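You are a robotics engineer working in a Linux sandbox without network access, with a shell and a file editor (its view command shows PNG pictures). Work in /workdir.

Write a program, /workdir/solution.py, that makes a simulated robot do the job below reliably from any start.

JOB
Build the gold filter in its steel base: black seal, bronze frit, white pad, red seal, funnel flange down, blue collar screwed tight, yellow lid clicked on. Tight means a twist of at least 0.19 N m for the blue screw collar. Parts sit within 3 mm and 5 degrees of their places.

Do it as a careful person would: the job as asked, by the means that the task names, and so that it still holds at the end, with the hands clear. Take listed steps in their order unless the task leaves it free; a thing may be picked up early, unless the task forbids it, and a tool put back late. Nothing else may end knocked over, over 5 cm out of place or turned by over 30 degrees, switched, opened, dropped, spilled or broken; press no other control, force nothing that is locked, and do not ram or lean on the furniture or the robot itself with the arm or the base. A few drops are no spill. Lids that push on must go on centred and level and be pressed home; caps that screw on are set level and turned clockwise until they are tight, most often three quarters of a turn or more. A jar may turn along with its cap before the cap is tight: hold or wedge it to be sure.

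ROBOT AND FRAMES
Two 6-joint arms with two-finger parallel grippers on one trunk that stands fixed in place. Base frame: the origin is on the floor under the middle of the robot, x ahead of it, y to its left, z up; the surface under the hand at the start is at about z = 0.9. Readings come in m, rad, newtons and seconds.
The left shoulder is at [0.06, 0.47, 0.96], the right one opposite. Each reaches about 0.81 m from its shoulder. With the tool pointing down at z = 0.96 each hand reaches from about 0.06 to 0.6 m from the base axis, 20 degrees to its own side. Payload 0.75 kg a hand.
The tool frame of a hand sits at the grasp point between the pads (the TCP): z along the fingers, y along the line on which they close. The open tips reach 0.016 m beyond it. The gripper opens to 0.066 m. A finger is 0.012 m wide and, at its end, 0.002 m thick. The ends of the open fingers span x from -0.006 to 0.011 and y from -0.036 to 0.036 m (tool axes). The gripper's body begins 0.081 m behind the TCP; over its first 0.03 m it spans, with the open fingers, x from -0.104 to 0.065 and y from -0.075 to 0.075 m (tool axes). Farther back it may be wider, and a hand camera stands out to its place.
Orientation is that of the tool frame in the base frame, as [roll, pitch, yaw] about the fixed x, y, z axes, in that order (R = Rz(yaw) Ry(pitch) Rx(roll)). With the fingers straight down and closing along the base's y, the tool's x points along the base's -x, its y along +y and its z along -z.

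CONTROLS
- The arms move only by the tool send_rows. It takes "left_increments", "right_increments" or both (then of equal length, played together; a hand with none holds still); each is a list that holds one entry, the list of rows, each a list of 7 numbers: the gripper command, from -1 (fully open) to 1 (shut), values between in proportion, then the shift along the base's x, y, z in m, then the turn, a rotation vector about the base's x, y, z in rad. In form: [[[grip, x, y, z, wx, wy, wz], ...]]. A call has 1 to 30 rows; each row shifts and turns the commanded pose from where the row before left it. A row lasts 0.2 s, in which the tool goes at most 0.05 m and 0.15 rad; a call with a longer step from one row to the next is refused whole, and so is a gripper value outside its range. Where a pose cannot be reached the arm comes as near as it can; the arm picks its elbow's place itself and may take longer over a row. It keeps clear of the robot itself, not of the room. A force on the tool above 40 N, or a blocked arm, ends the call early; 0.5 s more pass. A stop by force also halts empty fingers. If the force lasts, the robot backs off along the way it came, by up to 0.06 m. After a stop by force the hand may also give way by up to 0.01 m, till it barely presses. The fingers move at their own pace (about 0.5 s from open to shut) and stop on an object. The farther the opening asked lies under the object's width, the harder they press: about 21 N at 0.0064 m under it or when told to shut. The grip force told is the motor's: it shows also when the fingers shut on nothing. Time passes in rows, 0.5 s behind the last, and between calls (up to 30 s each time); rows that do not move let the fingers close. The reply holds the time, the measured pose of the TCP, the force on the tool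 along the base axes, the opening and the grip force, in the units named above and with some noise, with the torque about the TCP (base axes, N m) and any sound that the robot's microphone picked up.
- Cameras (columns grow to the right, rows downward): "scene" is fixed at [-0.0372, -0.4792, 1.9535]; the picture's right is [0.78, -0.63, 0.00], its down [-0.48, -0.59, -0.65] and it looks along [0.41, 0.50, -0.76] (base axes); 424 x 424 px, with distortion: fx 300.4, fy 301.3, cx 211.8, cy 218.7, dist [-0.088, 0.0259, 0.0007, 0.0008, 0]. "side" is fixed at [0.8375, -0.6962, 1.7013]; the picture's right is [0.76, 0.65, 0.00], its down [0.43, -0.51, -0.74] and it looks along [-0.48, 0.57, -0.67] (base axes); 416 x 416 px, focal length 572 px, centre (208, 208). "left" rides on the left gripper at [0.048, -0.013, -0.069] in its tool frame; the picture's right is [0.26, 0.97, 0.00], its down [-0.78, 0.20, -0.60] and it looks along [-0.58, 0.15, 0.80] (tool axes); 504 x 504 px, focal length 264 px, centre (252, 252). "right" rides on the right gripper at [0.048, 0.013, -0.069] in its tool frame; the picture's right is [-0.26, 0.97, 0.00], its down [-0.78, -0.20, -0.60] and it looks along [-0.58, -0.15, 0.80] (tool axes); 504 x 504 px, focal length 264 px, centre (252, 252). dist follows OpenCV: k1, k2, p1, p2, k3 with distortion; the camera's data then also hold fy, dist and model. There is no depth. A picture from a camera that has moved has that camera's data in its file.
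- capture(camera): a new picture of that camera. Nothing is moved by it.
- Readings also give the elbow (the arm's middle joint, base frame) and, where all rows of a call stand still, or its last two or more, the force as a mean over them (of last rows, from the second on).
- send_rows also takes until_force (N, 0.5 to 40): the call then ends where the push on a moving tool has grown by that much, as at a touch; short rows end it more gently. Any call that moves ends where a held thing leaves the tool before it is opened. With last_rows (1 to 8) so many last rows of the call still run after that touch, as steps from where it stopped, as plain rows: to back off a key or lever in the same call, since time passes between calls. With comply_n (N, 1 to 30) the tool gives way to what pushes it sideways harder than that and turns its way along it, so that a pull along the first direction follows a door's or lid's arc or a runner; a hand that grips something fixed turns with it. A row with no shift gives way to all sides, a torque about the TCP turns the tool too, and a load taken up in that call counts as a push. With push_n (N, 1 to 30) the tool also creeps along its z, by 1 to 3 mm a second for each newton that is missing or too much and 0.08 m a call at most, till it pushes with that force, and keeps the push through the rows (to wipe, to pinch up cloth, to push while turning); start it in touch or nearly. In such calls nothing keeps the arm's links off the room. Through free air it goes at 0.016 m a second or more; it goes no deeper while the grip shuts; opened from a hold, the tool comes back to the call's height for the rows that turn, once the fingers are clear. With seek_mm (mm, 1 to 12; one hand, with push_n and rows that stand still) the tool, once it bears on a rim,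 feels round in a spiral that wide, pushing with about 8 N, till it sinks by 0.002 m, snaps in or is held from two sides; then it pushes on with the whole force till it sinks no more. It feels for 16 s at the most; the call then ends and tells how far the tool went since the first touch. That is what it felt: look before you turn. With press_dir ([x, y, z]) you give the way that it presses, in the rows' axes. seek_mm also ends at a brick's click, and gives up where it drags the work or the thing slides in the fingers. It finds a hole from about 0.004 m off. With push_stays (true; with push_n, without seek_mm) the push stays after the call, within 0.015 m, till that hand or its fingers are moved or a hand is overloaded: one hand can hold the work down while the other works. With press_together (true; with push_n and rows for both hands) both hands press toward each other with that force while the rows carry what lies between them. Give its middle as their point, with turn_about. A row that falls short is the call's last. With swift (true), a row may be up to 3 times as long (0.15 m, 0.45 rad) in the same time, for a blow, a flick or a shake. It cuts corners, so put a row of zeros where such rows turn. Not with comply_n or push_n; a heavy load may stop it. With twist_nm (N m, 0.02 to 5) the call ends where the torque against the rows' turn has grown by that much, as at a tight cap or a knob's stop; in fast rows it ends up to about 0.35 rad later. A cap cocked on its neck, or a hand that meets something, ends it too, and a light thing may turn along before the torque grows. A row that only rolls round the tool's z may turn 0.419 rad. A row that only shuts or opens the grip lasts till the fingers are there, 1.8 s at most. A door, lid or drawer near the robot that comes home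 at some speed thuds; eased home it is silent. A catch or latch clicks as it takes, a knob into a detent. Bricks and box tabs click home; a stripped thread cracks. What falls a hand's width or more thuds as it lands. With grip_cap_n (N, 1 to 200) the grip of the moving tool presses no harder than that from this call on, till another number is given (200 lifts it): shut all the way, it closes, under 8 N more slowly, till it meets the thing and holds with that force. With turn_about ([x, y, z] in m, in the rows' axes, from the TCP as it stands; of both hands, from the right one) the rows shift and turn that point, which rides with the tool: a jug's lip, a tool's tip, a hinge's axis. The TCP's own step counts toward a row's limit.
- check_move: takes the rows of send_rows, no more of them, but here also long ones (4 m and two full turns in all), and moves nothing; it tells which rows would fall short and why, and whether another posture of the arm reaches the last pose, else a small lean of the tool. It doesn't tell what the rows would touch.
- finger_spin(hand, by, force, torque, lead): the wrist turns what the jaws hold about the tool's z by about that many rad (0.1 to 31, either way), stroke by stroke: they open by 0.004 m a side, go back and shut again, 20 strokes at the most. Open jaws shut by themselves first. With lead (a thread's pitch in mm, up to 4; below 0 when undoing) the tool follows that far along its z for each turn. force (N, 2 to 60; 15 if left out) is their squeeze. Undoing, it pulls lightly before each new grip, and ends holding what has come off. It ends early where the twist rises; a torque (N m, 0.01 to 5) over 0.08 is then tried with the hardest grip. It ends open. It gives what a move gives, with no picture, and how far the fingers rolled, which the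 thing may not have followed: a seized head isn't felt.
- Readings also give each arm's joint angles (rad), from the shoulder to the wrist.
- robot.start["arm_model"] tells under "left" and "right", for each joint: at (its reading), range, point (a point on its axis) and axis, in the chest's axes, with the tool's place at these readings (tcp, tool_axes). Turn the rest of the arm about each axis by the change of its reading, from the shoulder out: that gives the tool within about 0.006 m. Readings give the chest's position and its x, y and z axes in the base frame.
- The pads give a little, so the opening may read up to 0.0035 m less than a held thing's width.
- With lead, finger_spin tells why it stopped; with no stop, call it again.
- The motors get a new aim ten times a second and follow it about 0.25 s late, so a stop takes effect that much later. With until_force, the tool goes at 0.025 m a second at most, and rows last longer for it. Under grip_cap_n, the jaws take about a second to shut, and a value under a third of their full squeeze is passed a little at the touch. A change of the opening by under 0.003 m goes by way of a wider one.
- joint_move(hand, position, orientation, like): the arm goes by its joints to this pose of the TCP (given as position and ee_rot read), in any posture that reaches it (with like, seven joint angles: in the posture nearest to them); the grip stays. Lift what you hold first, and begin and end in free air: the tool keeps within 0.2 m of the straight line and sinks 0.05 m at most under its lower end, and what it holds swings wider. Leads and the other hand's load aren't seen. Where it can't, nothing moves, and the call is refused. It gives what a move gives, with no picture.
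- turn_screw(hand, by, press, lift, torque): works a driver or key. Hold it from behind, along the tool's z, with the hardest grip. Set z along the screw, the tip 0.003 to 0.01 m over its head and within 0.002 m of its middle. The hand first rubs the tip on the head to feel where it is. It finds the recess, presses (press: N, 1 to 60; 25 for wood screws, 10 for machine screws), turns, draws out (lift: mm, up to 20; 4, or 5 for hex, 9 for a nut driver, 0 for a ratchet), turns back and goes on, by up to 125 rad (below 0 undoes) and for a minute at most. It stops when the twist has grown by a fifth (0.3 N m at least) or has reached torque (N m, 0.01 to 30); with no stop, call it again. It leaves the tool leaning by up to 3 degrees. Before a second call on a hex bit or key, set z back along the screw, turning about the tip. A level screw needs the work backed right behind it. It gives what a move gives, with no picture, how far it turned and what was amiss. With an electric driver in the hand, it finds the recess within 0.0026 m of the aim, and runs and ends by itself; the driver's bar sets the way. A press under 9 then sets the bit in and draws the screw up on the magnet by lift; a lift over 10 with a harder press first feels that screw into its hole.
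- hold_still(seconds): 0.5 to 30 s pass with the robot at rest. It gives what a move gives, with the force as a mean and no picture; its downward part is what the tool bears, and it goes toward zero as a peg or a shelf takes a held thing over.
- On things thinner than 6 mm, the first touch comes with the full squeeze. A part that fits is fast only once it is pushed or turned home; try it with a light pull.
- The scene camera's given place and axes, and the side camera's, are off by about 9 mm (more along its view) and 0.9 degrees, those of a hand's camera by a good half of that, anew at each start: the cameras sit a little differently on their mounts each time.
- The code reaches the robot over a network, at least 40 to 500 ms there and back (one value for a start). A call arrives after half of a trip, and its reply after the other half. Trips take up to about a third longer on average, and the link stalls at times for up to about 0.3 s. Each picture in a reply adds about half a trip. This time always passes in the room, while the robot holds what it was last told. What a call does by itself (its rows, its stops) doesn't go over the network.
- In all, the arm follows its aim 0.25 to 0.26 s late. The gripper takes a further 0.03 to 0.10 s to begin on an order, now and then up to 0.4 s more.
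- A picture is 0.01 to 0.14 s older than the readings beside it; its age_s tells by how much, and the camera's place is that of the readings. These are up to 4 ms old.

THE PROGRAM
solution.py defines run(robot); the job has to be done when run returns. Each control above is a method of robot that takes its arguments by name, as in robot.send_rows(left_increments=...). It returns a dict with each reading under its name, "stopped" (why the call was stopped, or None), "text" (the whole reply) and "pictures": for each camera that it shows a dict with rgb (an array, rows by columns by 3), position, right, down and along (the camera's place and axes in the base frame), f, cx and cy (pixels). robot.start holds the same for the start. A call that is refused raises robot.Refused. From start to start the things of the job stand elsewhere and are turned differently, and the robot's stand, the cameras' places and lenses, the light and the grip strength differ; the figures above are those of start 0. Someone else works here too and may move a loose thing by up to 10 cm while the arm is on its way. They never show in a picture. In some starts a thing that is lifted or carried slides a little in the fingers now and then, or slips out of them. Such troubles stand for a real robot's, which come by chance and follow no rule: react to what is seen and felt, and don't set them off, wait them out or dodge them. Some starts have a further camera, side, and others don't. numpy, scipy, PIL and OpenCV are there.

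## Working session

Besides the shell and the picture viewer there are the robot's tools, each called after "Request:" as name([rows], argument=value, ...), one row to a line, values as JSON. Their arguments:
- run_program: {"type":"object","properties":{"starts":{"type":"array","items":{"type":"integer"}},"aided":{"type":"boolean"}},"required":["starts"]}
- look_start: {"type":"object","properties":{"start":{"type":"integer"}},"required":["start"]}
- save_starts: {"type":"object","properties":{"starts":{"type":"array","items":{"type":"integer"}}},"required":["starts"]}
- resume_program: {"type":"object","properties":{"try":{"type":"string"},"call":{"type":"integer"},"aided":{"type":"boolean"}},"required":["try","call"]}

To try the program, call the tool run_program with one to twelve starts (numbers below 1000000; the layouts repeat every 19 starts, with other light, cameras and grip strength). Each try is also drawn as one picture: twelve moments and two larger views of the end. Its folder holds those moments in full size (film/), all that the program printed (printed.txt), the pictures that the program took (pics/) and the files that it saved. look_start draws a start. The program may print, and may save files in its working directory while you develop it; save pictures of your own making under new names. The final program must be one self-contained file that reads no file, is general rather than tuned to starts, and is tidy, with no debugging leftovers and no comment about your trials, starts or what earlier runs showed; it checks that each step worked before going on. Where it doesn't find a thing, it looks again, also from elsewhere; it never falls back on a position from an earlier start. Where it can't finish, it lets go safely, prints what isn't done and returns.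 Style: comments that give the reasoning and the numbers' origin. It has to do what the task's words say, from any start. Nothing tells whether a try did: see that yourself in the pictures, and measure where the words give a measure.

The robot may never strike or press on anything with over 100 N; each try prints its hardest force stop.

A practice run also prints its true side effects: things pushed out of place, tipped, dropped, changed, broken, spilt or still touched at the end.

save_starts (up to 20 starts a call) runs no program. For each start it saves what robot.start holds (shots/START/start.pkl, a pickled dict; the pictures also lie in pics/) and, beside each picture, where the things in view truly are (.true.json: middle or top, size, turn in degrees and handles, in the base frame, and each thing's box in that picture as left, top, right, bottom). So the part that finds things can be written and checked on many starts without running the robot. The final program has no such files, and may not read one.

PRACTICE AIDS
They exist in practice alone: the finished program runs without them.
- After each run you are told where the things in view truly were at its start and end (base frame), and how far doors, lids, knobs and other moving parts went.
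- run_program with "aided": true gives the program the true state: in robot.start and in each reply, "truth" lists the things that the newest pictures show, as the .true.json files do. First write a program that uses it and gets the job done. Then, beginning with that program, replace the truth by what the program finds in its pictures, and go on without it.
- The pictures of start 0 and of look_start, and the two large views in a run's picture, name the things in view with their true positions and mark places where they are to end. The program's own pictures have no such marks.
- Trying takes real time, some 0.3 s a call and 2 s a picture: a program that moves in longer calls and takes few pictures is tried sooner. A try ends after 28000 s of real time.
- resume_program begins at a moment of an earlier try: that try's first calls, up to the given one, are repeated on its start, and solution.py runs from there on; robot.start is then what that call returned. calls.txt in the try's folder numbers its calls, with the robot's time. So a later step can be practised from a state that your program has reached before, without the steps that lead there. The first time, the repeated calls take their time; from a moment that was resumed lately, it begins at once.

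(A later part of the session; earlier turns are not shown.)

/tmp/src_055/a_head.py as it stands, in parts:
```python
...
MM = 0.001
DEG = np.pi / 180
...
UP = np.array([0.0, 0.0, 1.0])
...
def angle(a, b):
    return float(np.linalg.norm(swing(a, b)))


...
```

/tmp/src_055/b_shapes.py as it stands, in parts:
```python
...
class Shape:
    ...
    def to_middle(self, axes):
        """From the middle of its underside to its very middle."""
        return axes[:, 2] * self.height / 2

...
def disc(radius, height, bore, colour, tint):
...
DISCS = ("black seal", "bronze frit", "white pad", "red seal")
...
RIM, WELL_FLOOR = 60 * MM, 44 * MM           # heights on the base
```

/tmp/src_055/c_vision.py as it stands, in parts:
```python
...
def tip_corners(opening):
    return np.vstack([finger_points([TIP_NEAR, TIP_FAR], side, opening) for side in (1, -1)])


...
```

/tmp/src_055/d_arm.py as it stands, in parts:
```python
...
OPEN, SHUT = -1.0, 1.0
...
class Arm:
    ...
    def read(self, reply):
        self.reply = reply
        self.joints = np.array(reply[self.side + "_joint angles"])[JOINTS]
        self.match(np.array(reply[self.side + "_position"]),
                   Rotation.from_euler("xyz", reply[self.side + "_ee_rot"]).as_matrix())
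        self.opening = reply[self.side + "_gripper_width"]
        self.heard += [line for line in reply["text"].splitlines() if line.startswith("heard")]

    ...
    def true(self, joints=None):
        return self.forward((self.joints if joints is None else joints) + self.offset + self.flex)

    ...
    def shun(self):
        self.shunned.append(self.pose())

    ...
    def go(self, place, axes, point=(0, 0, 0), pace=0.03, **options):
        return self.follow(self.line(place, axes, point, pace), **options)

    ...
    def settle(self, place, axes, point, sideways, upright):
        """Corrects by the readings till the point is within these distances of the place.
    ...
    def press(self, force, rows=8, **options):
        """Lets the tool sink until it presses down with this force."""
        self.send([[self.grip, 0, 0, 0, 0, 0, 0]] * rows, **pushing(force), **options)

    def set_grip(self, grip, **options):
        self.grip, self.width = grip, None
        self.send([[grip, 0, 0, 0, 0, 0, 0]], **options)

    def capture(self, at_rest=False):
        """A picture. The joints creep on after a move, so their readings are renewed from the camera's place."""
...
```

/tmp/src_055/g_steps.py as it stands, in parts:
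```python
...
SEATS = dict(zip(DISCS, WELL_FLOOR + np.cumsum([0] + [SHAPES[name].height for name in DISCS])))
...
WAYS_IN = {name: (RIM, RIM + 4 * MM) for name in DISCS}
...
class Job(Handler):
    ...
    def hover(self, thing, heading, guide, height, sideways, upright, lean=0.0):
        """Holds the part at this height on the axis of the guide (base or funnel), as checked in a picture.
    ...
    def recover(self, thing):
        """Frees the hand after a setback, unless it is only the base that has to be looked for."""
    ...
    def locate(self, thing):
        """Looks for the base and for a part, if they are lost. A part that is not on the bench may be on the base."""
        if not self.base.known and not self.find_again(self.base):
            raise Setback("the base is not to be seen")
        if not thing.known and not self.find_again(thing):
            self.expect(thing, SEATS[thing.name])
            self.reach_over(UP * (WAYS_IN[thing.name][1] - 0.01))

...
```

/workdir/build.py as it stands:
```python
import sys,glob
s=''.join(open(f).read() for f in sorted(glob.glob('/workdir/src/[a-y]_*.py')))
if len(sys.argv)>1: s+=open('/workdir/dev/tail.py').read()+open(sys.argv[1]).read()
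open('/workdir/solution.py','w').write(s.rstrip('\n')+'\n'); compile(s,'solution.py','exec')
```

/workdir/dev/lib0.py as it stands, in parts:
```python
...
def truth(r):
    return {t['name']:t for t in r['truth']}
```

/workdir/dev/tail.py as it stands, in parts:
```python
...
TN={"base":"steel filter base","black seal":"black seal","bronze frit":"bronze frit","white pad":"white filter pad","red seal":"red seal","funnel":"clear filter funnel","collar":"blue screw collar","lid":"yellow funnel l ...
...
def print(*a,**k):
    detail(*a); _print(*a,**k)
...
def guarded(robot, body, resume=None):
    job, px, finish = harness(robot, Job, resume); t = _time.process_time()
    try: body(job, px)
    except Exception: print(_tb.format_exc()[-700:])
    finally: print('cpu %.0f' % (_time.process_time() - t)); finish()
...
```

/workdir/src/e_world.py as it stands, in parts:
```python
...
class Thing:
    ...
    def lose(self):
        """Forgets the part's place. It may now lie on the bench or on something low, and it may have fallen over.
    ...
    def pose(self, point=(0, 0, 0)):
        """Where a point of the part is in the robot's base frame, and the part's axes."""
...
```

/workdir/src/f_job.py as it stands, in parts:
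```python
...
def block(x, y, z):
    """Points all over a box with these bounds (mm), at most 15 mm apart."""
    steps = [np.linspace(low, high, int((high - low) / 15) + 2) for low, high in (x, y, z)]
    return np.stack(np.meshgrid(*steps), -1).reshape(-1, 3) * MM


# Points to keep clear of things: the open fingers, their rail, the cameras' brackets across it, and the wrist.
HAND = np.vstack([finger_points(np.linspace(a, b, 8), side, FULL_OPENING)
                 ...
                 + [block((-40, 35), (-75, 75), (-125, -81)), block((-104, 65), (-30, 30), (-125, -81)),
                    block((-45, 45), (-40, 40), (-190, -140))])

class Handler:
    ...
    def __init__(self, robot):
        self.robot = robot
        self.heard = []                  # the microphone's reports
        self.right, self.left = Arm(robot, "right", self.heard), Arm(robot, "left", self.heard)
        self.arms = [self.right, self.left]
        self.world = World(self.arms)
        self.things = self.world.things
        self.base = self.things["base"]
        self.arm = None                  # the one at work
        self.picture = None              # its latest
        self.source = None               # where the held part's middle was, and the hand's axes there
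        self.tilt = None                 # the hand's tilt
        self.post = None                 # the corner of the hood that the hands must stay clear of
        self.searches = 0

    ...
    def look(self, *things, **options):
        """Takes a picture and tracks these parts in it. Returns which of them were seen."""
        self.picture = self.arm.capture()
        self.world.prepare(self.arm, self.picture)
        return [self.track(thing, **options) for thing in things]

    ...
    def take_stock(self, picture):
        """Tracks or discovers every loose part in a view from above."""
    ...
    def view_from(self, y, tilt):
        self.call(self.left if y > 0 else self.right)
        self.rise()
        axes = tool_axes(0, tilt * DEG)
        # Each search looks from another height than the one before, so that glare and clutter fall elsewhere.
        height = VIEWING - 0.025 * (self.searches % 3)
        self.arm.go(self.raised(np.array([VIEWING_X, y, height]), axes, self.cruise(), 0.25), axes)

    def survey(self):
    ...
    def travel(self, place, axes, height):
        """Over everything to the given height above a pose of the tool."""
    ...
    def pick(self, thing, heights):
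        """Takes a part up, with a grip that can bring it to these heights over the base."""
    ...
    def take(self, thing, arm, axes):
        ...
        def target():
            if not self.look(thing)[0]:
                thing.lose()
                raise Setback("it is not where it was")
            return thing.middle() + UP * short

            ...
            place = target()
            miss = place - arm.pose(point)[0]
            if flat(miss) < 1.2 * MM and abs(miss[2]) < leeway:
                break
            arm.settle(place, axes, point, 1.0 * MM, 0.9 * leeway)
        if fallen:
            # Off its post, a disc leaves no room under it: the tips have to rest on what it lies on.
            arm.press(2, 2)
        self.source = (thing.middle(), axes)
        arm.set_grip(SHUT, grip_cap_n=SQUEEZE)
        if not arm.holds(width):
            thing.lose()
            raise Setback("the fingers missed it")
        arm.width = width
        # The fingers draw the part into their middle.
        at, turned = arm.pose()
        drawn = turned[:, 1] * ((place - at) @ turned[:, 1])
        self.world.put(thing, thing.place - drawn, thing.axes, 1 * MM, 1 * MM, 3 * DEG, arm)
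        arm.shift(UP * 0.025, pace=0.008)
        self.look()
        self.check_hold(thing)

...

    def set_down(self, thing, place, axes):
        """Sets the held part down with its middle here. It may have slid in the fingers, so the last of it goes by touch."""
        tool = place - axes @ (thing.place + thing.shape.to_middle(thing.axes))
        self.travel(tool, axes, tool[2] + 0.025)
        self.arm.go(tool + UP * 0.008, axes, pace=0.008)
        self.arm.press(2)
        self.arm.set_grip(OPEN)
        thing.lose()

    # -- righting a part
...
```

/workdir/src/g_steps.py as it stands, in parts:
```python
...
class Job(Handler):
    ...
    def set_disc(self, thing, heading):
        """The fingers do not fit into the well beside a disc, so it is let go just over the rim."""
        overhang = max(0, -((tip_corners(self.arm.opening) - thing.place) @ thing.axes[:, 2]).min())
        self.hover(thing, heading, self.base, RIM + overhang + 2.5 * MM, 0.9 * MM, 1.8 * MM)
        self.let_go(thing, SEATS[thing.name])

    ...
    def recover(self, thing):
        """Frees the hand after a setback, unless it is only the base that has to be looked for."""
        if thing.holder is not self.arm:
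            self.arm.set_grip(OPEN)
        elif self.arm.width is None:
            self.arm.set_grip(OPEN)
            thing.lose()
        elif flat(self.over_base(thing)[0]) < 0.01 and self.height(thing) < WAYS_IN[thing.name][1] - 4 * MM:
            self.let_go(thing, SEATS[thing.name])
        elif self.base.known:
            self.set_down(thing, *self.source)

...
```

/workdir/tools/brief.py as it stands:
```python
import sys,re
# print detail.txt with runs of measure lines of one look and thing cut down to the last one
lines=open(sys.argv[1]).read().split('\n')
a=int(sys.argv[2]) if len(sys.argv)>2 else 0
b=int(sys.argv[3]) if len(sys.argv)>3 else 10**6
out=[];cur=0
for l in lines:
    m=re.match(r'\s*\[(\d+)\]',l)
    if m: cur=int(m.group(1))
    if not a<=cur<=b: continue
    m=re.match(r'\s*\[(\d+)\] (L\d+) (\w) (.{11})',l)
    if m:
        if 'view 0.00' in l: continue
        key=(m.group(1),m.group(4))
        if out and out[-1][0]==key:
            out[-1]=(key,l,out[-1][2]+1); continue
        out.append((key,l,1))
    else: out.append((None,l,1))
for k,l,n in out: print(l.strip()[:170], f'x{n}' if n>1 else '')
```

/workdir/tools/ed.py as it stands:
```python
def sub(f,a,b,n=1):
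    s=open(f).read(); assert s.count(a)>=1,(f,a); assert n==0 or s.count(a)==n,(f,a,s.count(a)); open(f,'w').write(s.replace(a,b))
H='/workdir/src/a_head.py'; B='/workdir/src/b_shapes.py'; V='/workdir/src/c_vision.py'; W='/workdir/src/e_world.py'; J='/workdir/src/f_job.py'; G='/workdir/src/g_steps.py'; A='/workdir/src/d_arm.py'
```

```bash
cd /workdir && python - <<'E'
exec(open('/workdir/tools/ed.py').read())
sub(J,"self.source = None               # where the held part's middle was, and the hand's axes there",
      "self.source = None               # the readings at the last grip, and where the part's middle was in the hand")
sub(J,"""        self.source = (thing.middle(), axes)
        arm.set_grip""","""        at, turned = arm.pose()
        self.source = (arm.joints, (thing.middle() - at) @ turned)
        arm.set_grip""")
sub(J,"""        self.travel(tool, axes, tool[2] + 0.025)
        self.arm.go(tool + UP * 0.008, axes, pace=0.008)
        self.arm.press(2)
        self.arm.set_grip(OPEN)
        thing.lose()
""","""        self.travel(tool, axes, tool[2] + 0.03)
        # A seal that is set 2 mm off the middle of its post falls off.
        self.arm.settle(tool + UP * 0.005, axes, np.zeros(3), 0.7 * MM, 2 * MM)
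        self.arm.press(2, 5)
        self.arm.set_grip(OPEN)
        thing.lose()

    def put_back(self, thing):
        \"\"\"Returns the held part by the readings at its grip, which hold whatever has since been learnt of their errors.\"\"\"
        joints, middle = self.source
        at, axes = self.arm.true(joints)[:2]
        self.set_down(thing, at + axes @ middle, axes)
""")
sub(G,"self.set_down(thing, *self.source)","self.put_back(thing)",2)
sub(J,"""            if not self.look(thing)[0]:
                thing.lose()
""","""            if not self.look(thing)[0]:
                thing.lose()
                arm.shun()               # something may hide it from this side
""")
sub(J,"""# Points to keep clear of things: the open fingers, their rail, the cameras' brackets across it, and the wrist.""",
"""# Points to keep clear of things: the open fingers, their rail, the brackets across it, the wrist, and the camera's sight.""")
sub(J,"""                    block((-45, 45), (-40, 40), (-190, -140))])""",
"""                    block((-45, 45), (-40, 40), (-190, -140)), np.linspace((48, 0, -69), (20, 0, -20), 4) * MM])""")
E
cat > dev/back.py <<'E'
def run(robot):
    def body(job, px):
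        job.survey()
        for n in SEATS:
            t = job.things[n]
            lowest, entry = WAYS_IN[n]; heights = (lowest, entry + 0.02)
            try:
                job.locate(t); job.pick(t, heights); before = job.source_truth = None
                job.view_from(0.05 if job.arm is job.left else -0.05, 10); job.take_stock(job.arm.capture())
                job.put_back(t)
                job.locate(t)
                tt = px.truth.get(TN[n]); print('BACK', n, t.place.round(4), round(angle(t.axes[:, 2], UP) / DEG), tt and (tt['centre'], tt['tilt']), [ (x['centre']) for x in robot.start['truth'] if x['name'] == TN[n]])
            except Setback as s: print('SETBACK', n, s); job.recover(t)
    guarded(robot, body)
E
python build.py dev/back.py
```

```text
(no output)
```

Request:
run_program(starts=[302,5,11,14], aided=true)

```text
start 302: the program ran to its end; ended at 386 s after 212 calls; force stops 0; side effects: none; picture: runs/056_start302/film.png
truly, at the start (base frame, m): steel filter base middle [0.393, 0.024, 0.93], turned -84.0 degrees; black seal middle [0.433, 0.133, 0.916], turned -77.0 degrees; bronze frit middle [0.503, 0.15, 0.917], turned -77.0 degrees; white filter pad middle [0.416, 0.203, 0.916], turned -77.0 degrees; red seal middle [0.486, 0.22, 0.916], turned -77.0 degrees; clear filter funnel middle [0.354, -0.117, 0.93], turned -66.0 degrees; blue screw collar middle [0.475, -0.285, 0.91], turned -139.0 degrees; yellow funnel lid middle [0.437, -0.162, 0.906], turned -76.0 degrees; disc rest middle [0.459, 0.176, 0.907], turned -77.0 degrees
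truly, at the end (base frame, m): steel filter base middle [0.393, 0.024, 0.93], turned -84.0 degrees; black seal middle [0.436, 0.131, 0.916], turned -77.0 degrees; bronze frit middle [0.504, 0.149, 0.917], turned -77.0 degrees; white filter pad middle [0.419, 0.2, 0.916], turned -77.0 degrees; red seal middle [0.489, 0.218, 0.916], turned -76.0 degrees; clear filter funnel middle [0.356, -0.114, 0.93], turned -66.0 degrees; blue screw collar middle [0.479, -0.284, 0.91], turned -139.0 degrees; yellow funnel lid middle [0.439, -0.162, 0.906], turned -76.0 degrees; disc rest middle [0.461, 0.176, 0.907], turned -77.0 degrees; memory module middle [0.662, -0.245, 0.905], turned -85.0 degrees; intake tray middle [0.695, -0.25, 0.916], turned -86.0 degrees; memory module middle [0.696, -0.252, 0.905], turned -87.0 degrees
truly, parts that move: left waste cupboard door turns from 0 (shut) to 108 (open) degrees: 0 at the start, 0 to 0 on the way, 0 at the end; right waste cupboard door turns from 0 (shut) to 108 (open) degrees: 0 at the start, 0 to 0 on the way, 0 at the end
BACK black seal [0.44  0.134 0.916] 1 ([0.435, 0.131, 0.916], 0) [[0.433, 0.133, 0.916]]
BACK bronze frit [0.516 0.153 0.908] 3 ([0.503, 0.149, 0.917], 0) [[0.503, 0.15, 0.917]]
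BACK white pad [0.423 0.203 0.915] 0 ([0.418, 0.2, 0.916], 0) [[0.416, 0.203, 0.916]]
BACK red seal [0.498 0.222 0.91 ] 1 ([0.489, 0.218, 0.916], 0) [[0.486, 0.22, 0.916]]
BACK funnel [ 0.361 -0.116  0.901] 0 ([0.356, -0.114, 0.93], 0) [[0.354, -0.117, 0.93]]
BACK collar [ 0.484 -0.288  0.9  ] 0 ([0.479, -0.284, 0.91], 0) [[0.475, -0.285, 0.91]]
BACK lid [ 0.444 -0.164  0.899] 0 ([0.439, -0.162, 0.906], 0) [[0.437, -0.162, 0.906]]
cpu 20

start 5: the program ran to its end; ended at 364 s after 226 calls; force stops 0; side effects: none; picture: runs/056_start5/film.png
truly, at the start (base frame, m): steel filter base middle [0.315, -0.187, 0.93], turned -15.0 degrees; black seal middle [0.364, -0.017, 0.916], turned -92.0 degrees; bronze frit middle [0.436, -0.02, 0.917], turned -92.0 degrees; white filter pad middle [0.366, 0.055, 0.916], turned -92.0 degrees; red seal middle [0.438, 0.052, 0.916], turned -92.0 degrees; clear filter funnel middle [0.339, -0.356, 0.93], turned 140.0 degrees; blue screw collar middle [0.466, -0.164, 0.91], turned -68.0 degrees; yellow funnel lid middle [0.471, -0.274, 0.906], turned -20.0 degrees; disc rest middle [0.401, 0.017, 0.907], turned -92.0 degrees; hood light switch middle [0.459, 0.2, 1.3], turned to 14.0 degrees (shut -14.0, open 14.0); waste bottle cap middle [0.665, -0.035, 1.064], turned -90.0 degrees; memory module middle [0.612, -0.395, 0.905], turned -85.0 degrees; waste bottle middle [0.665, -0.035, 0.986], turned -90.0 degrees; wash bottle middle [0.676, 0.075, 1.005], turned -30.0 degrees; intake tray middle [0.645, -0.4, 0.916], turned -86.0 degrees; memory module middle [0.646, -0.402, 0.905], turned -87.0 degrees
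truly, at the end (base frame, m): steel filter base middle [0.315, -0.187, 0.93], turned -15.0 degrees; black seal middle [0.357, -0.014, 0.915], turned -93.0 degrees; bronze frit middle [0.428, -0.013, 0.917], turned -94.0 degrees; white filter pad middle [0.361, 0.069, 0.916], turned -94.0 degrees; red seal middle [0.431, 0.062, 0.916], turned -95.0 degrees; clear filter funnel middle [0.328, -0.36, 0.93], turned 148.0 degrees; blue screw collar middle [0.469, -0.16, 0.91], turned -65.0 degrees; yellow funnel lid middle [0.472, -0.275, 0.906], turned -19.0 degrees; hood light switch middle [0.459, 0.2, 1.3], turned to 14.0 degrees (shut -14.0, open 14.0); memory module middle [0.612, -0.395, 0.905], turned -85.0 degrees; disc rest middle [0.394, 0.03, 0.907], turned -95.0 degrees; intake tray middle [0.645, -0.4, 0.916], turned -86.0 degrees; memory module middle [0.646, -0.402, 0.905], turned -87.0 degrees; waste bottle cap middle [0.665, -0.035, 1.064], turned -90.0 degrees; short stir bar middle [0.674, -0.185, 0.908], turned -82.0 degrees; laptop memory module middle [0.678, -0.355, 0.905], turned -86.0 degrees
truly, parts that move: hood light switch turns from -14 (shut) to 14 (open) degrees: 14 at the start, 14 to 14 on the way, 14 at the end; left waste cupboard door turns from 0 (shut) to 108 (open) degrees: 0 at the start, 0 to 0 on the way, 0 at the end
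BACK black seal [ 0.371 -0.018  0.916] 30 ([0.356, -0.016, 0.915], 29) [[0.364, -0.017, 0.916]]
BACK bronze frit [ 0.445 -0.021  0.91 ] 3 ([0.428, -0.014, 0.917], 0) [[0.436, -0.02, 0.917]]
BACK white pad [0.376 0.063 0.915] 2 ([0.362, 0.068, 0.916], 0) [[0.366, 0.055, 0.916]]
BACK red seal [0.446 0.057 0.914] 2 ([0.431, 0.062, 0.916], 0) [[0.438, 0.052, 0.916]]
BACK funnel [ 0.332 -0.358  0.901] 0 ([0.328, -0.36, 0.93], 0) [[0.339, -0.356, 0.93]]
BACK collar [ 0.48  -0.163  0.896] 0 ([0.469, -0.16, 0.91], 0) [[0.466, -0.164, 0.91]]
BACK lid [ 0.479 -0.277  0.899] 1 ([0.472, -0.275, 0.906], 0) [[0.471, -0.274, 0.906]]
cpu 24

start 11: the program ran to its end; ended at 355 s after 227 calls; force stops 0; side effects: none; picture: runs/056_start11/film.png
truly, at the start (base frame, m): steel filter base middle [0.427, -0.023, 0.93], turned -87.0 degrees; black seal middle [0.404, 0.131, 0.916], turned -100.0 degrees; bronze frit middle [0.475, 0.118, 0.917], turned -100.0 degrees; white filter pad middle [0.417, 0.201, 0.916], turned -100.0 degrees; red seal middle [0.488, 0.189, 0.916], turned -100.0 degrees; clear filter funnel middle [0.407, -0.136, 0.93], turned -14.0 degrees; blue screw collar middle [0.517, -0.169, 0.91], turned -89.0 degrees; yellow funnel lid middle [0.417, -0.33, 0.906], turned 110.0 degrees; disc rest middle [0.446, 0.16, 0.907], turned -100.0 degrees; hood light switch middle [0.559, 0.3, 1.3], turned to 14.0 degrees (shut -14.0, open 14.0)
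truly, at the end (base frame, m): steel filter base middle [0.427, -0.023, 0.93], turned -87.0 degrees; black seal middle [0.41, 0.126, 0.916], turned -102.0 degrees; bronze frit middle [0.482, 0.113, 0.917], turned -100.0 degrees; white filter pad middle [0.424, 0.195, 0.916], turned -101.0 degrees; red seal middle [0.493, 0.185, 0.916], turned -101.0 degrees; clear filter funnel middle [0.408, -0.135, 0.93], turned -14.0 degrees; blue screw collar middle [0.518, -0.17, 0.91], turned -88.0 degrees; yellow funnel lid middle [0.419, -0.329, 0.906], turned 110.0 degrees; hood light switch middle [0.559, 0.3, 1.3], turned to 14.0 degrees (shut -14.0, open 14.0); disc rest middle [0.452, 0.155, 0.907], turned -101.0 degrees; memory module middle [0.712, -0.295, 0.905], turned -85.0 degrees
truly, parts that move: hood light switch turns from -14 (shut) to 14 (open) degrees: 14 at the start, 14 to 14 on the way, 14 at the end; left waste cupboard door turns from 0 (shut) to 108 (open) degrees: 0 at the start, 0 to 0 on the way, 0 at the end
BACK black seal [0.405 0.13  0.916] 2 ([0.406, 0.129, 0.916], 0) [[0.404, 0.131, 0.916]]
BACK bronze frit [0.482 0.118 0.911] 4 ([0.48, 0.115, 0.917], 0) [[0.475, 0.118, 0.917]]
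BACK white pad [0.42  0.2   0.913] 1 ([0.423, 0.196, 0.916], 0) [[0.417, 0.201, 0.916]]
BACK red seal [0.492 0.191 0.91 ] 1 ([0.493, 0.185, 0.916], 0) [[0.488, 0.189, 0.916]]
BACK funnel [ 0.409 -0.137  0.9  ] 0 ([0.408, -0.135, 0.93], 0) [[0.407, -0.136, 0.93]]
BACK collar [ 0.523 -0.173  0.896] 0 ([0.518, -0.17, 0.91], 0) [[0.517, -0.169, 0.91]]
BACK lid [ 0.419 -0.332  0.898] 1 ([0.419, -0.329, 0.906], 0) [[0.417, -0.33, 0.906]]
cpu 23

start 14: the program ran to its end; ended at 295 s after 192 calls; force stops 0; side effects: none; picture: runs/056_start14/film.png
truly, at the start (base frame, m): steel filter base middle [0.377, -0.102, 0.93], turned 14.0 degrees; black seal middle [0.346, 0.041, 0.916], turned -97.0 degrees; bronze frit middle [0.418, 0.032, 0.917], turned -97.0 degrees; white filter pad middle [0.355, 0.112, 0.916], turned -97.0 degrees; red seal middle [0.427, 0.103, 0.916], turned -97.0 degrees; clear filter funnel middle [0.304, -0.321, 0.93], turned -153.0 degrees; blue screw collar middle [0.313, -0.233, 0.91], turned -104.0 degrees; yellow funnel lid middle [0.498, -0.24, 0.906], turned 41.0 degrees; disc rest middle [0.386, 0.072, 0.907], turned -97.0 degrees; hood light switch middle [0.459, 0.25, 1.3], turned to 14.0 degrees (shut -14.0, open 14.0); waste bottle cap middle [0.665, 0.015, 1.064], turned -90.0 degrees; waste bottle middle [0.665, 0.015, 0.986], turned -90.0 degrees; memory module middle [0.612, -0.345, 0.905], turned -85.0 degrees; wash bottle middle [0.676, 0.124, 1.005], turned -30.0 degrees; short stir bar middle [0.674, -0.135, 0.908], turned -82.0 degrees
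truly, at the end (base frame, m): steel filter base middle [0.377, -0.102, 0.93], turned 14.0 degrees; black seal middle [0.348, 0.043, 0.916], turned -97.0 degrees; bronze frit middle [0.419, 0.033, 0.917], turned -96.0 degrees; white filter pad middle [0.357, 0.114, 0.916], turned -97.0 degrees; red seal middle [0.43, 0.102, 0.916], turned -97.0 degrees; clear filter funnel middle [0.291, -0.372, 0.93], turned -154.0 degrees; blue screw collar middle [0.318, -0.232, 0.91], turned -105.0 degrees; yellow funnel lid middle [0.501, -0.239, 0.906], turned 41.0 degrees; hood light switch middle [0.459, 0.25, 1.3], turned to 14.0 degrees (shut -14.0, open 14.0); memory module middle [0.612, -0.345, 0.905], turned -85.0 degrees; disc rest middle [0.387, 0.072, 0.907], turned -97.0 degrees; intake tray middle [0.645, -0.35, 0.916], turned -86.0 degrees; memory module middle [0.646, -0.352, 0.905], turned -87.0 degrees; laptop memory module middle [0.678, -0.305, 0.905], turned -86.0 degrees; short stir bar middle [0.674, -0.135, 0.908], turned -82.0 degrees; waste bottle cap middle [0.665, 0.015, 1.064], turned -90.0 degrees
truly, parts that move: hood light switch turns from -14 (shut) to 14 (open) degrees: 14 at the start, 14 to 14 on the way, 14 at the end
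BACK black seal [0.356 0.043 0.915] 2 ([0.348, 0.043, 0.916], 0) [[0.346, 0.041, 0.916]]
BACK bronze frit [0.431 0.033 0.911] 4 ([0.419, 0.034, 0.917], 0) [[0.418, 0.032, 0.917]]
BACK white pad [0.366 0.114 0.913] 1 ([0.357, 0.114, 0.916], 0) [[0.355, 0.112, 0.916]]
BACK red seal [0.438 0.103 0.913] 1 ([0.43, 0.102, 0.916], 0) [[0.427, 0.103, 0.916]]
SETBACK funnel it is not where it was
BACK collar [ 0.328 -0.234  0.9  ] 7 ([0.318, -0.232, 0.91], 0) [[0.313, -0.233, 0.91]]
BACK lid [ 0.512 -0.241  0.898] 1 ([0.501, -0.239, 0.906], 0) [[0.498, -0.24, 0.906]]
cpu 23
```

```bash
cd /workdir && python tools/brief.py runs/056_start5/detail.txt 14 75 | grep -v "L[0-9]* . \(collar\|lid\|funnel\|base\|red\|white\)" | cut -c1-170
```

```text
[14] send_rows r 5  p [0.37, -0.0226, 0.9321] F [3.3, 6.2, 0.3] Mz -0.01 w 0.066 
[15] send_rows r 5  p [0.3695, -0.0215, 0.9356] F [3.8, 7.5, 0.2] Mz 0.0 w 0.066 
[16] send_rows r 3  p [0.3685, -0.0226, 0.9262] F [1.6, 2.1, 1.0] Mz 0.01 w 0.066 
[17] L6 r black seal  view 1.00 sup 1.00 surp 0.8 [-0.2 -0.  -0.1] [-0.2  0.2]  TRUE [0.364, -0.017, 0.916] yaw -92.0 tilt 0 
[18] send_rows r 5  p [0.3695, -0.0219, 0.9228] F [-4.2, -6.4, -1.6] Mz 0.03 w 0.066 
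[19] L7 r black seal  view 1.00 sup 1.00 surp 0.8 [ 0.2 -0.1  0.2] [-0.1  0. ]  TRUE [0.364, -0.017, 0.916] yaw -92.0 tilt 0 
[20] send_rows r 5  p [0.3707, -0.0204, 0.9237] F [-2.2, -4.1, -0.3] Mz 0.03 w 0.066 
[21] send_rows r 5  p [0.3702, -0.0212, 0.9231] F [-2.6, -5.4, -0.8] Mz 0.01 w 0.066 
[22] L8 r black seal  view 1.00 sup 1.00 surp 0.4 [ 0.   0.1 -0.1] [-0.1  0.1]  TRUE [0.364, -0.017, 0.916] yaw -92.0 tilt 0 
[23] send_rows r 1 {'grip_cap_n': 20} p [0.3707, -0.0203, 0.9225] F [-1.5, -0.6, -0.2] Mz 0.01 w 0.0352 
[24] send_rows r 5  p [0.3707, -0.0198, 0.9442] F [-0.5, -0.7, -2.9] Mz 0.0 w 0.0352 
[25] L9 r black seal  view 1.00 sup 0.84 surp 0.5 [0.1 0.2 1.4] [-0.9 -0. ] over [ 53.5 181.2  37. ] 0.7 TRUE [ 52. 181.  38.] tilt 1 x2
[26] send_rows r 5  p [0.3661, -0.0258, 1.0115] F [0.5, 0.5, -1.7] Mz 0.02 w 0.0352 
[27] send_rows r 8  p [0.3281, -0.053, 1.1163] F [1.1, 2.4, -1.8] Mz 0.03 w 0.0352 
[28] L10 r bronze frit view 0.56 sup 1.00 surp 1.1 [ 1.5  0.4 -1. ] [-0.2 -0. ]  TRUE [0.436, -0.02, 0.917] yaw -92.0 tilt 0 
[29] send_rows r 11  p [0.3673, -0.0238, 0.9549] F [-0.1, 1.8, 1.0] Mz 0.0 w 0.0352 
[30] send_rows r 4  p [0.3707, -0.024, 0.9282] F [-0.7, -1.7, 8.0] Mz 0.02 w 0.0352 
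[31] send_rows r 5  p [0.3718, -0.0216, 0.928] F [-5.2, -8.2, 9.6] Mz 0.08 w 0.0352 
[32] send_rows r 5  p [0.3726, -0.0193, 0.9278] F [-0.6, -2.8, 11.2] Mz 0.12 w 0.0352 
[33] send_rows r 5  p [0.3723, -0.0196, 0.9278] F [0.1, -1.0, 8.6] Mz 0.0 w 0.0352 
[34] send_rows r 5  p [0.3718, -0.0205, 0.9279] F [2.9, 2.4, 10.5] Mz 0.04 w 0.0352 
[35] send_rows r 5  p [0.3712, -0.021, 0.9278] F [3.5, 3.9, 11.1] Mz 0.02 w 0.0352 
[36] send_rows r 5 {'push_n': 2} p [0.3691, -0.0232, 0.9282] F [-2.8, -3.3, 2.0] Mz -0.01 w 0.0352 
[37] send_rows r 1  p [0.3704, -0.024, 0.928] F [0.6, -1.0, 4.4] Mz -0.03 w 0.0658 
[38] send_rows r 5  p [0.3635, -0.0266, 1.0047] F [0.6, 1.2, -2.2] Mz 0.0 w 0.066 
[39] send_rows r 8  p [0.3141, -0.0371, 1.1163] F [-1.1, -2.8, 0.5] Mz 0.02 w 0.066 
[40] L11 r bronze frit view 1.00 sup 1.00 surp 1.0 [-4.8  7.  -5.2] [0.  0.5]  TRUE [0.427, -0.013, 0.917] yaw -94.0 tilt 0 x2
[40] L11 r black seal  view 1.00 sup 0.97 surp 0.7 [-1.7 -0.2  3.2] [3.6 5.3]  TRUE [0.356, -0.016, 0.915] yaw -94.0 tilt 29 
BACK black seal [ 0.371 -0.018  0.916] 30 ([0.356, -0.016, 0.915], 29) [[0.364, -0.017, 0.916]] 
PLAN bronze frit right tilt 16 heading 49 
[41] send_rows r 11  p [0.4372, -0.0151, 0.9868] F [3.6, 4.0, 2.5] Mz -0.01 w 0.066 
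[42] L12 r bronze frit view 1.00 sup 0.98 surp 1.8 [-9.  6.  1.] [0.  0.2]  TRUE [0.427, -0.013, 0.917] yaw -94.0 tilt 0 
[43] send_rows r 4  p [0.4314, -0.0181, 0.9354] F [6.2, 6.6, 0.4] Mz 0.03 w 0.066 
[44] L13 r bronze frit view 1.00 sup 1.00 surp 1.0 [-0.9  0.3  0.4] [-0.  -0.4]  TRUE [0.427, -0.013, 0.917] yaw -94.0 tilt 0 
[45] send_rows r 5  p [0.4315, -0.0163, 0.936] F [4.9, 5.3, 0.4] Mz 0.02 w 0.066 
[46] send_rows r 3  p [0.4286, -0.0188, 0.9193] F [3.1, 3.2, 1.8] Mz 0.0 w 0.066 
[47] L14 r bronze frit view 1.00 sup 1.00 surp 0.5 [ 0.1 -0.   0.5] [ 0.  -0.1]  TRUE [0.427, -0.013, 0.917] yaw -94.0 tilt 0 
[48] send_rows r 5  p [0.4312, -0.0178, 0.9211] F [-1.7, -1.1, -0.3] Mz 0.06 w 0.066 
[49] send_rows r 5  p [0.4304, -0.0172, 0.9223] F [-2.2, -0.9, 0.2] Mz 0.02 w 0.066 
[50] send_rows r 5  p [0.4324, -0.0159, 0.9236] F [-0.1, 0.2, -0.1] Mz -0.01 w 0.066 
[51] send_rows r 5  p [0.432, -0.0171, 0.9242] F [-2.5, -3.5, -0.8] Mz 0.0 w 0.066 
[52] send_rows r 5  p [0.4307, -0.018, 0.922] F [-3.4, -3.4, -0.8] Mz -0.01 w 0.066 
[53] send_rows r 5  p [0.4313, -0.0175, 0.92] F [-2.3, -3.1, -0.5] Mz 0.0 w 0.066 
[54] L15 r bronze frit view 1.00 sup 0.98 surp 0.6 [-0.1  0.2  0.1] [-0. -0.]  TRUE [0.427, -0.013, 0.917] yaw -94.0 tilt 0 
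[55] send_rows r 5  p [0.4329, -0.0166, 0.9241] F [3.1, 3.2, -0.6] Mz 0.02 w 0.066 
[56] send_rows r 5  p [0.432, -0.0165, 0.923] F [5.6, 5.4, 0.2] Mz -0.01 w 0.066 
[57] L16 r bronze frit view 1.00 sup 0.97 surp 0.6 [-0.2  0.1 -0.1] [ 0. -0.]  TRUE [0.427, -0.013, 0.917] yaw -94.0 tilt 0 
[58] send_rows r 1 {'grip_cap_n': 20} p [0.4311, -0.016, 0.9233] F [5.0, 6.9, 0.1] Mz 0.0 w 0.0359 
[59] send_rows r 5  p [0.4318, -0.015, 0.9442] F [0.2, 1.3, -2.5] Mz 0.01 w 0.0359 
[60] L17 r bronze frit view 1.00 sup 0.92 surp 0.2 [0.2 0.2 0.7] [-0.2 -0. ] over [126.  178.7  35.2] 0.3 TRUE [116. 186.  36.] tilt 0 x2
[61] send_rows r 4  p [0.4328, -0.0136, 1.0175] F [-5.2, -6.7, -4.0] Mz 0.0 w 0.0359 
[62] send_rows r 9  p [0.3212, -0.0465, 1.1133] F [0.4, -1.0, -2.9] Mz 0.05 w 0.0359 
[63] L18 r black seal  view 1.00 sup 0.95 surp 3.7 [-2.3 -3.4  1.7] [-0.8  0.6]  TRUE [0.356, -0.016, 0.915] yaw -94.0 tilt 29 
[64] send_rows r 11  p [0.4301, -0.0197, 0.9501] F [5.7, 7.4, 0.7] Mz 0.01 w 0.0359 
[65] send_rows r 4  p [0.4321, -0.0184, 0.9279] F [1.7, 1.9, 5.4] Mz 0.06 w 0.0357 
[66] send_rows r 5  p [0.4326, -0.017, 0.9278] F [2.6, 2.3, 7.1] Mz 0.04 w 0.0357 
[67] send_rows r 5  p [0.4322, -0.0171, 0.9279] F [2.8, 2.4, 4.0] Mz 0.05 w 0.0357 
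[68] send_rows r 5 {'push_n': 2} p [0.4322, -0.0171, 0.9278] F [3.4, 1.7, 4.1] Mz 0.0 w 0.0357 
[69] send_rows r 1  p [0.4304, -0.0162, 0.9279] F [1.5, 3.3, 0.8] Mz 0.0 w 0.0656 
[70] send_rows r 5  p [0.4313, -0.0141, 1.0127] F [-6.3, -6.0, -2.9] Mz 0.01 w 0.0656 
[71] send_rows r 9  p [0.3148, -0.0282, 1.1051] F [-1.8, -3.2, -1.4] Mz 0.03 w 0.0656 
[72] L19 r bronze frit view 1.00 sup 1.00 surp 0.6 [-0.4  0.4  3.9] [0.7 3.2]  TRUE [0.428, -0.014, 0.917] yaw -94.0 tilt 0 
[72] L19 r black seal  view 1.00 sup 0.98 surp 3.5 [-2.  -4.6  1.8] [-0.5  0.3]  TRUE [0.358, -0.014, 0.915] yaw -94.0 tilt 29 
BACK bronze frit [ 0.445 -0.021  0.91 ] 3 ([0.428, -0.014, 0.917], 0) [[0.436, -0.02, 0.917]] 
PLAN white pad right tilt 20 heading 59 
[73] send_rows r 12  p [0.3643, 0.0608, 0.9827] F [2.8, 4.7, 2.0] Mz 0.0 w 0.0656 
[75] send_rows r 4  p [0.3642, 0.0603, 0.9291] F [5.7, 9.3, 0.9] Mz -0.04 w 0.0656 
```

```bash
cd /workdir && python - <<'E'
exec(open('/workdir/tools/ed.py').read())
sub(J,'''    def set_down(self, thing, place, axes):
        """Sets the held part down with its middle here. It may have slid in the fingers, so the last of it goes by touch."""
        tool = place - axes @ (thing.place + thing.shape.to_middle(thing.axes))
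        self.travel(tool, axes, tool[2] + 0.03)
        # A seal that is set 2 mm off the middle of its post falls off.
        self.arm.settle(tool + UP * 0.005, axes, np.zeros(3), 0.7 * MM, 2 * MM)
        self.arm.press(2, 5)
        self.arm.set_grip(OPEN)
''','''    def overhang(self, disc):
        """How far the fingertips reach past the held disc's underside."""
        return max(0, -((tip_corners(self.arm.opening) - disc.place) @ disc.axes[:, 2]).min())

    def set_down(self, thing, place, axes):
        """Sets the held part down with its middle here. It may have slid in the fingers, so the last of it goes by touch."""
        tool = place - axes @ (thing.place + thing.shape.to_middle(thing.axes))
        self.travel(tool, axes, tool[2] + 0.03)
        if thing.name in DISCS:
            # The tips would land on its post and drag that away from under it, so they stop short.
            for gap in (7 * MM, 2 * MM):
                self.arm.settle(tool + UP * (self.overhang(thing) + gap), axes, np.zeros(3), 0.7 * MM, 1.5 * MM)
        else:
            self.arm.go(tool + UP * 0.008, axes, pace=0.008)
            self.arm.press(2)
        self.arm.set_grip(OPEN)
''')
sub(G,'''        overhang = max(0, -((tip_corners(self.arm.opening) - thing.place) @ thing.axes[:, 2]).min())
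        self.hover(thing, heading, self.base, RIM + overhang + 2.5 * MM, 0.9 * MM, 1.8 * MM)''',
'''        self.hover(thing, heading, self.base, RIM + self.overhang(thing) + 2.5 * MM, 0.9 * MM, 1.8 * MM)''')
E
sed -i 's/for n in SEATS:/for n in DISCS:/' dev/back.py; python build.py dev/back.py
```

```text
(no output)
```

Request:
run_program(starts=[5,11,2,17], aided=true)

```text
start 5: the program ran to its end; ended at 235 s after 145 calls; force stops 0; side effects: none; picture: runs/057_start5/film.png
truly, at the start (base frame, m): steel filter base middle [0.315, -0.187, 0.93], turned -15.0 degrees; black seal middle [0.364, -0.017, 0.916], turned -92.0 degrees; bronze frit middle [0.436, -0.02, 0.917], turned -92.0 degrees; white filter pad middle [0.366, 0.055, 0.916], turned -92.0 degrees; red seal middle [0.438, 0.052, 0.916], turned -92.0 degrees; clear filter funnel middle [0.339, -0.356, 0.93], turned 140.0 degrees; blue screw collar middle [0.466, -0.164, 0.91], turned -68.0 degrees; yellow funnel lid middle [0.471, -0.274, 0.906], turned -20.0 degrees; disc rest middle [0.401, 0.017, 0.907], turned -92.0 degrees; hood light switch middle [0.459, 0.2, 1.3], turned to 14.0 degrees (shut -14.0, open 14.0); waste bottle cap middle [0.665, -0.035, 1.064], turned -90.0 degrees; memory module middle [0.612, -0.395, 0.905], turned -85.0 degrees; waste bottle middle [0.665, -0.035, 0.986], turned -90.0 degrees; wash bottle middle [0.676, 0.075, 1.005], turned -30.0 degrees; intake tray middle [0.645, -0.4, 0.916], turned -86.0 degrees; memory module middle [0.646, -0.402, 0.905], turned -87.0 degrees
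truly, at the end (base frame, m): steel filter base middle [0.315, -0.187, 0.93], turned -15.0 degrees; black seal middle [0.378, -0.019, 0.914], turned -105.0 degrees; bronze frit middle [0.436, -0.019, 0.917], turned -92.0 degrees; white filter pad middle [0.368, 0.055, 0.916], turned -92.0 degrees; red seal middle [0.439, 0.052, 0.916], turned -96.0 degrees; clear filter funnel middle [0.339, -0.356, 0.93], turned 140.0 degrees; blue screw collar middle [0.466, -0.164, 0.91], turned -68.0 degrees; yellow funnel lid middle [0.471, -0.274, 0.906], turned -20.0 degrees; disc rest middle [0.402, 0.019, 0.907], turned -92.0 degrees; hood light switch middle [0.459, 0.2, 1.3], turned to 14.0 degrees (shut -14.0, open 14.0); waste bottle cap middle [0.665, -0.035, 1.064], turned -90.0 degrees; waste bottle middle [0.665, -0.035, 0.986], turned -90.0 degrees; wash bottle middle [0.676, 0.075, 1.005], turned -30.0 degrees
truly, parts that move: hood light switch turns from -14 (shut) to 14 (open) degrees: 14 at the start, 14 to 14 on the way, 14 at the end; left waste cupboard door turns from 0 (shut) to 108 (open) degrees: 0 at the start, 0 to 0 on the way, 0 at the end
SETBACK black seal it slipped out of the fingers
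BACK bronze frit [ 0.449 -0.02   0.911] 3 ([0.436, -0.021, 0.917], 0) [[0.436, -0.02, 0.917]]
BACK white pad [0.377 0.055 0.914] 1 ([0.367, 0.053, 0.916], 0) [[0.366, 0.055, 0.916]]
BACK red seal [0.451 0.052 0.912] 1 ([0.439, 0.052, 0.916], 0) [[0.438, 0.052, 0.916]]
cpu 12

start 11: the program ran to its end; ended at 248 s after 158 calls; force stops 0; side effects: none; picture: runs/057_start11/film.png
truly, at the start (base frame, m): steel filter base middle [0.427, -0.023, 0.93], turned -87.0 degrees; black seal middle [0.404, 0.131, 0.916], turned -100.0 degrees; bronze frit middle [0.475, 0.118, 0.917], turned -100.0 degrees; white filter pad middle [0.417, 0.201, 0.916], turned -100.0 degrees; red seal middle [0.488, 0.189, 0.916], turned -100.0 degrees; clear filter funnel middle [0.407, -0.136, 0.93], turned -14.0 degrees; blue screw collar middle [0.517, -0.169, 0.91], turned -89.0 degrees; yellow funnel lid middle [0.417, -0.33, 0.906], turned 110.0 degrees; disc rest middle [0.446, 0.16, 0.907], turned -100.0 degrees; hood light switch middle [0.559, 0.3, 1.3], turned to 14.0 degrees (shut -14.0, open 14.0)
truly, at the end (base frame, m): steel filter base middle [0.427, -0.023, 0.93], turned -87.0 degrees; black seal middle [0.407, 0.128, 0.916], turned -102.0 degrees; bronze frit middle [0.478, 0.114, 0.917], turned -100.0 degrees; white filter pad middle [0.42, 0.198, 0.916], turned -101.0 degrees; red seal middle [0.491, 0.185, 0.916], turned -101.0 degrees; clear filter funnel middle [0.407, -0.136, 0.93], turned -14.0 degrees; blue screw collar middle [0.517, -0.169, 0.91], turned -89.0 degrees; yellow funnel lid middle [0.417, -0.33, 0.906], turned 110.0 degrees; disc rest middle [0.449, 0.157, 0.907], turned -100.0 degrees; hood light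 switch middle [0.559, 0.3, 1.3], turned to 14.0 degrees (shut -14.0, open 14.0)
truly, parts that move: hood light switch turns from -14 (shut) to 14 (open) degrees: 14 at the start, 14 to 14 on the way, 14 at the end; left waste cupboard door turns from 0 (shut) to 108 (open) degrees: 0 at the start, 0 to 0 on the way, 0 at the end
BACK black seal [0.403 0.133 0.916] 1 ([0.405, 0.13, 0.916], 0) [[0.404, 0.131, 0.916]]
BACK bronze frit [0.481 0.12  0.91 ] 4 ([0.477, 0.115, 0.917], 0) [[0.475, 0.118, 0.917]]
BACK white pad [0.417 0.204 0.913] 1 ([0.418, 0.2, 0.916], 0) [[0.417, 0.201, 0.916]]
BACK red seal [0.491 0.191 0.91 ] 1 ([0.491, 0.185, 0.916], 0) [[0.488, 0.189, 0.916]]
cpu 14

start 2: the program ran to its end; ended at 327 s after 175 calls; force stops 0; side effects: none; picture: runs/057_start2/film.png
truly, at the start (base frame, m): steel filter base middle [0.381, -0.097, 0.93], turned -24.0 degrees; black seal middle [0.385, 0.031, 0.916], turned -61.0 degrees; bronze frit middle [0.449, 0.066, 0.917], turned -61.0 degrees; white filter pad middle [0.351, 0.095, 0.916], turned -61.0 degrees; red seal middle [0.414, 0.129, 0.916], turned -61.0 degrees; clear filter funnel middle [0.323, -0.241, 0.93], turned 52.0 degrees; blue screw collar middle [0.31, -0.329, 0.91], turned 149.0 degrees; yellow funnel lid middle [0.471, -0.231, 0.906], turned 138.0 degrees; disc rest middle [0.4, 0.08, 0.907], turned -61.0 degrees; hood light switch middle [0.459, 0.25, 1.3], turned to 14.0 degrees (shut -14.0, open 14.0); waste bottle cap middle [0.665, 0.015, 1.064], turned -90.0 degrees; memory module middle [0.612, -0.345, 0.905], turned -85.0 degrees; waste bottle middle [0.665, 0.015, 0.986], turned -90.0 degrees; short stir bar middle [0.674, -0.135, 0.908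], turned -82.0 degrees; intake tray middle [0.645, -0.35, 0.916], turned -86.0 degrees; wash bottle middle [0.676, 0.124, 1.005], turned -30.0 degrees
truly, at the end (base frame, m): steel filter base middle [0.294, -0.089, 0.93], turned -24.0 degrees; black seal middle [0.385, 0.031, 0.916], turned -61.0 degrees; bronze frit middle [0.449, 0.066, 0.917], turned -61.0 degrees; white filter pad middle [0.351, 0.092, 0.916], turned -62.0 degrees; red seal middle [0.414, 0.129, 0.916], turned -63.0 degrees; clear filter funnel middle [0.323, -0.241, 0.93], turned 52.0 degrees; blue screw collar middle [0.31, -0.329, 0.91], turned 149.0 degrees; yellow funnel lid middle [0.471, -0.231, 0.906], turned 138.0 degrees; disc rest middle [0.4, 0.08, 0.907], turned -62.0 degrees; hood light switch middle [0.459, 0.25, 1.3], turned to 14.0 degrees (shut -14.0, open 14.0); waste bottle cap middle [0.665, 0.015, 1.064], turned -90.0 degrees; waste bottle middle [0.665, 0.015, 0.986], turned -90.0 degrees; wash bottle middle [0.676, 0.124, 1.005], turned -30.0 degrees
truly, parts that move: hood light switch turns from -14 (shut) to 14 (open) degrees: 14 at the start, 14 to 14 on the way, 14 at the end; left waste cupboard door turns from 0 (shut) to 108 (open) degrees: 0 at the start, 0 to 0 on the way, 0 at the end
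BACK black seal [0.377 0.032 0.917] 0 ([0.385, 0.031, 0.916], 0) [[0.385, 0.031, 0.916]]
BACK bronze frit [0.446 0.069 0.908] 3 ([0.449, 0.066, 0.917], 0) [[0.449, 0.066, 0.917]]
BACK white pad [0.344 0.093 0.917] 2 ([0.351, 0.092, 0.916], 0) [[0.351, 0.095, 0.916]]
BACK red seal [0.409 0.129 0.914] 1 ([0.414, 0.129, 0.916], 0) [[0.414, 0.129, 0.916]]
cpu 19

start 17: the program ran to its end; ended at 167 s after 119 calls; force stops 0; side effects: none; picture: runs/057_start17/film.png
truly, at the start (base frame, m): steel filter base middle [0.393, 0.024, 0.93], turned -84.0 degrees; black seal middle [0.433, 0.133, 0.916], turned -77.0 degrees; bronze frit middle [0.503, 0.15, 0.917], turned -77.0 degrees; white filter pad middle [0.416, 0.203, 0.916], turned -77.0 degrees; red seal middle [0.486, 0.22, 0.916], turned -77.0 degrees; clear filter funnel middle [0.354, -0.117, 0.93], turned -66.0 degrees; blue screw collar middle [0.475, -0.285, 0.91], turned -139.0 degrees; yellow funnel lid middle [0.437, -0.162, 0.906], turned -76.0 degrees; disc rest middle [0.459, 0.176, 0.907], turned -77.0 degrees; hood light switch middle [0.509, 0.35, 1.3], turned to 14.0 degrees (shut -14.0, open 14.0)
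truly, at the end (base frame, m): steel filter base middle [0.393, 0.024, 0.93], turned -84.0 degrees; black seal middle [0.433, 0.133, 0.916], turned -76.0 degrees; bronze frit middle [0.503, 0.149, 0.917], turned -76.0 degrees; white filter pad middle [0.416, 0.202, 0.916], turned -84.0 degrees; red seal middle [0.486, 0.22, 0.916], turned -91.0 degrees; clear filter funnel middle [0.354, -0.117, 0.93], turned -66.0 degrees; blue screw collar middle [0.475, -0.285, 0.91], turned -139.0 degrees; yellow funnel lid middle [0.437, -0.162, 0.906], turned -76.0 degrees; disc rest middle [0.459, 0.176, 0.907], turned -77.0 degrees; waste bottle middle [0.715, 0.115, 0.986], turned -90.0 degrees; wash bottle middle [0.726, 0.225, 1.005], turned -30.0 degrees; waste bottle cap middle [0.715, 0.115, 1.064], turned -90.0 degrees; short stir bar middle [0.724, -0.035, 0.908], turned -82.0 degrees; glass dish middle [0.735, -0.035, 0.907], turned -90.0 degrees; long stir bar middle [0.746, -0.035, 0.908], turned -102.0 degrees; hood light switch middle [0.509, 0.35, 1.3], turned to 14.0 degrees (shut -14.0, open 14.0)
truly, parts that move: hood light switch turns from -14 (shut) to 14 (open) degrees: 14 at the start, 14 to 14 on the way, 14 at the end
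BACK black seal [0.437 0.138 0.915] 1 ([0.433, 0.133, 0.916], 0) [[0.433, 0.133, 0.916]]
BACK bronze frit [0.511 0.154 0.91 ] 13 ([0.503, 0.149, 0.917], 0) [[0.503, 0.15, 0.917]]
BACK white pad [0.423 0.206 0.914] 0 ([0.416, 0.202, 0.916], 0) [[0.416, 0.203, 0.916]]
SETBACK red seal it slipped out of the fingers
cpu 11
```

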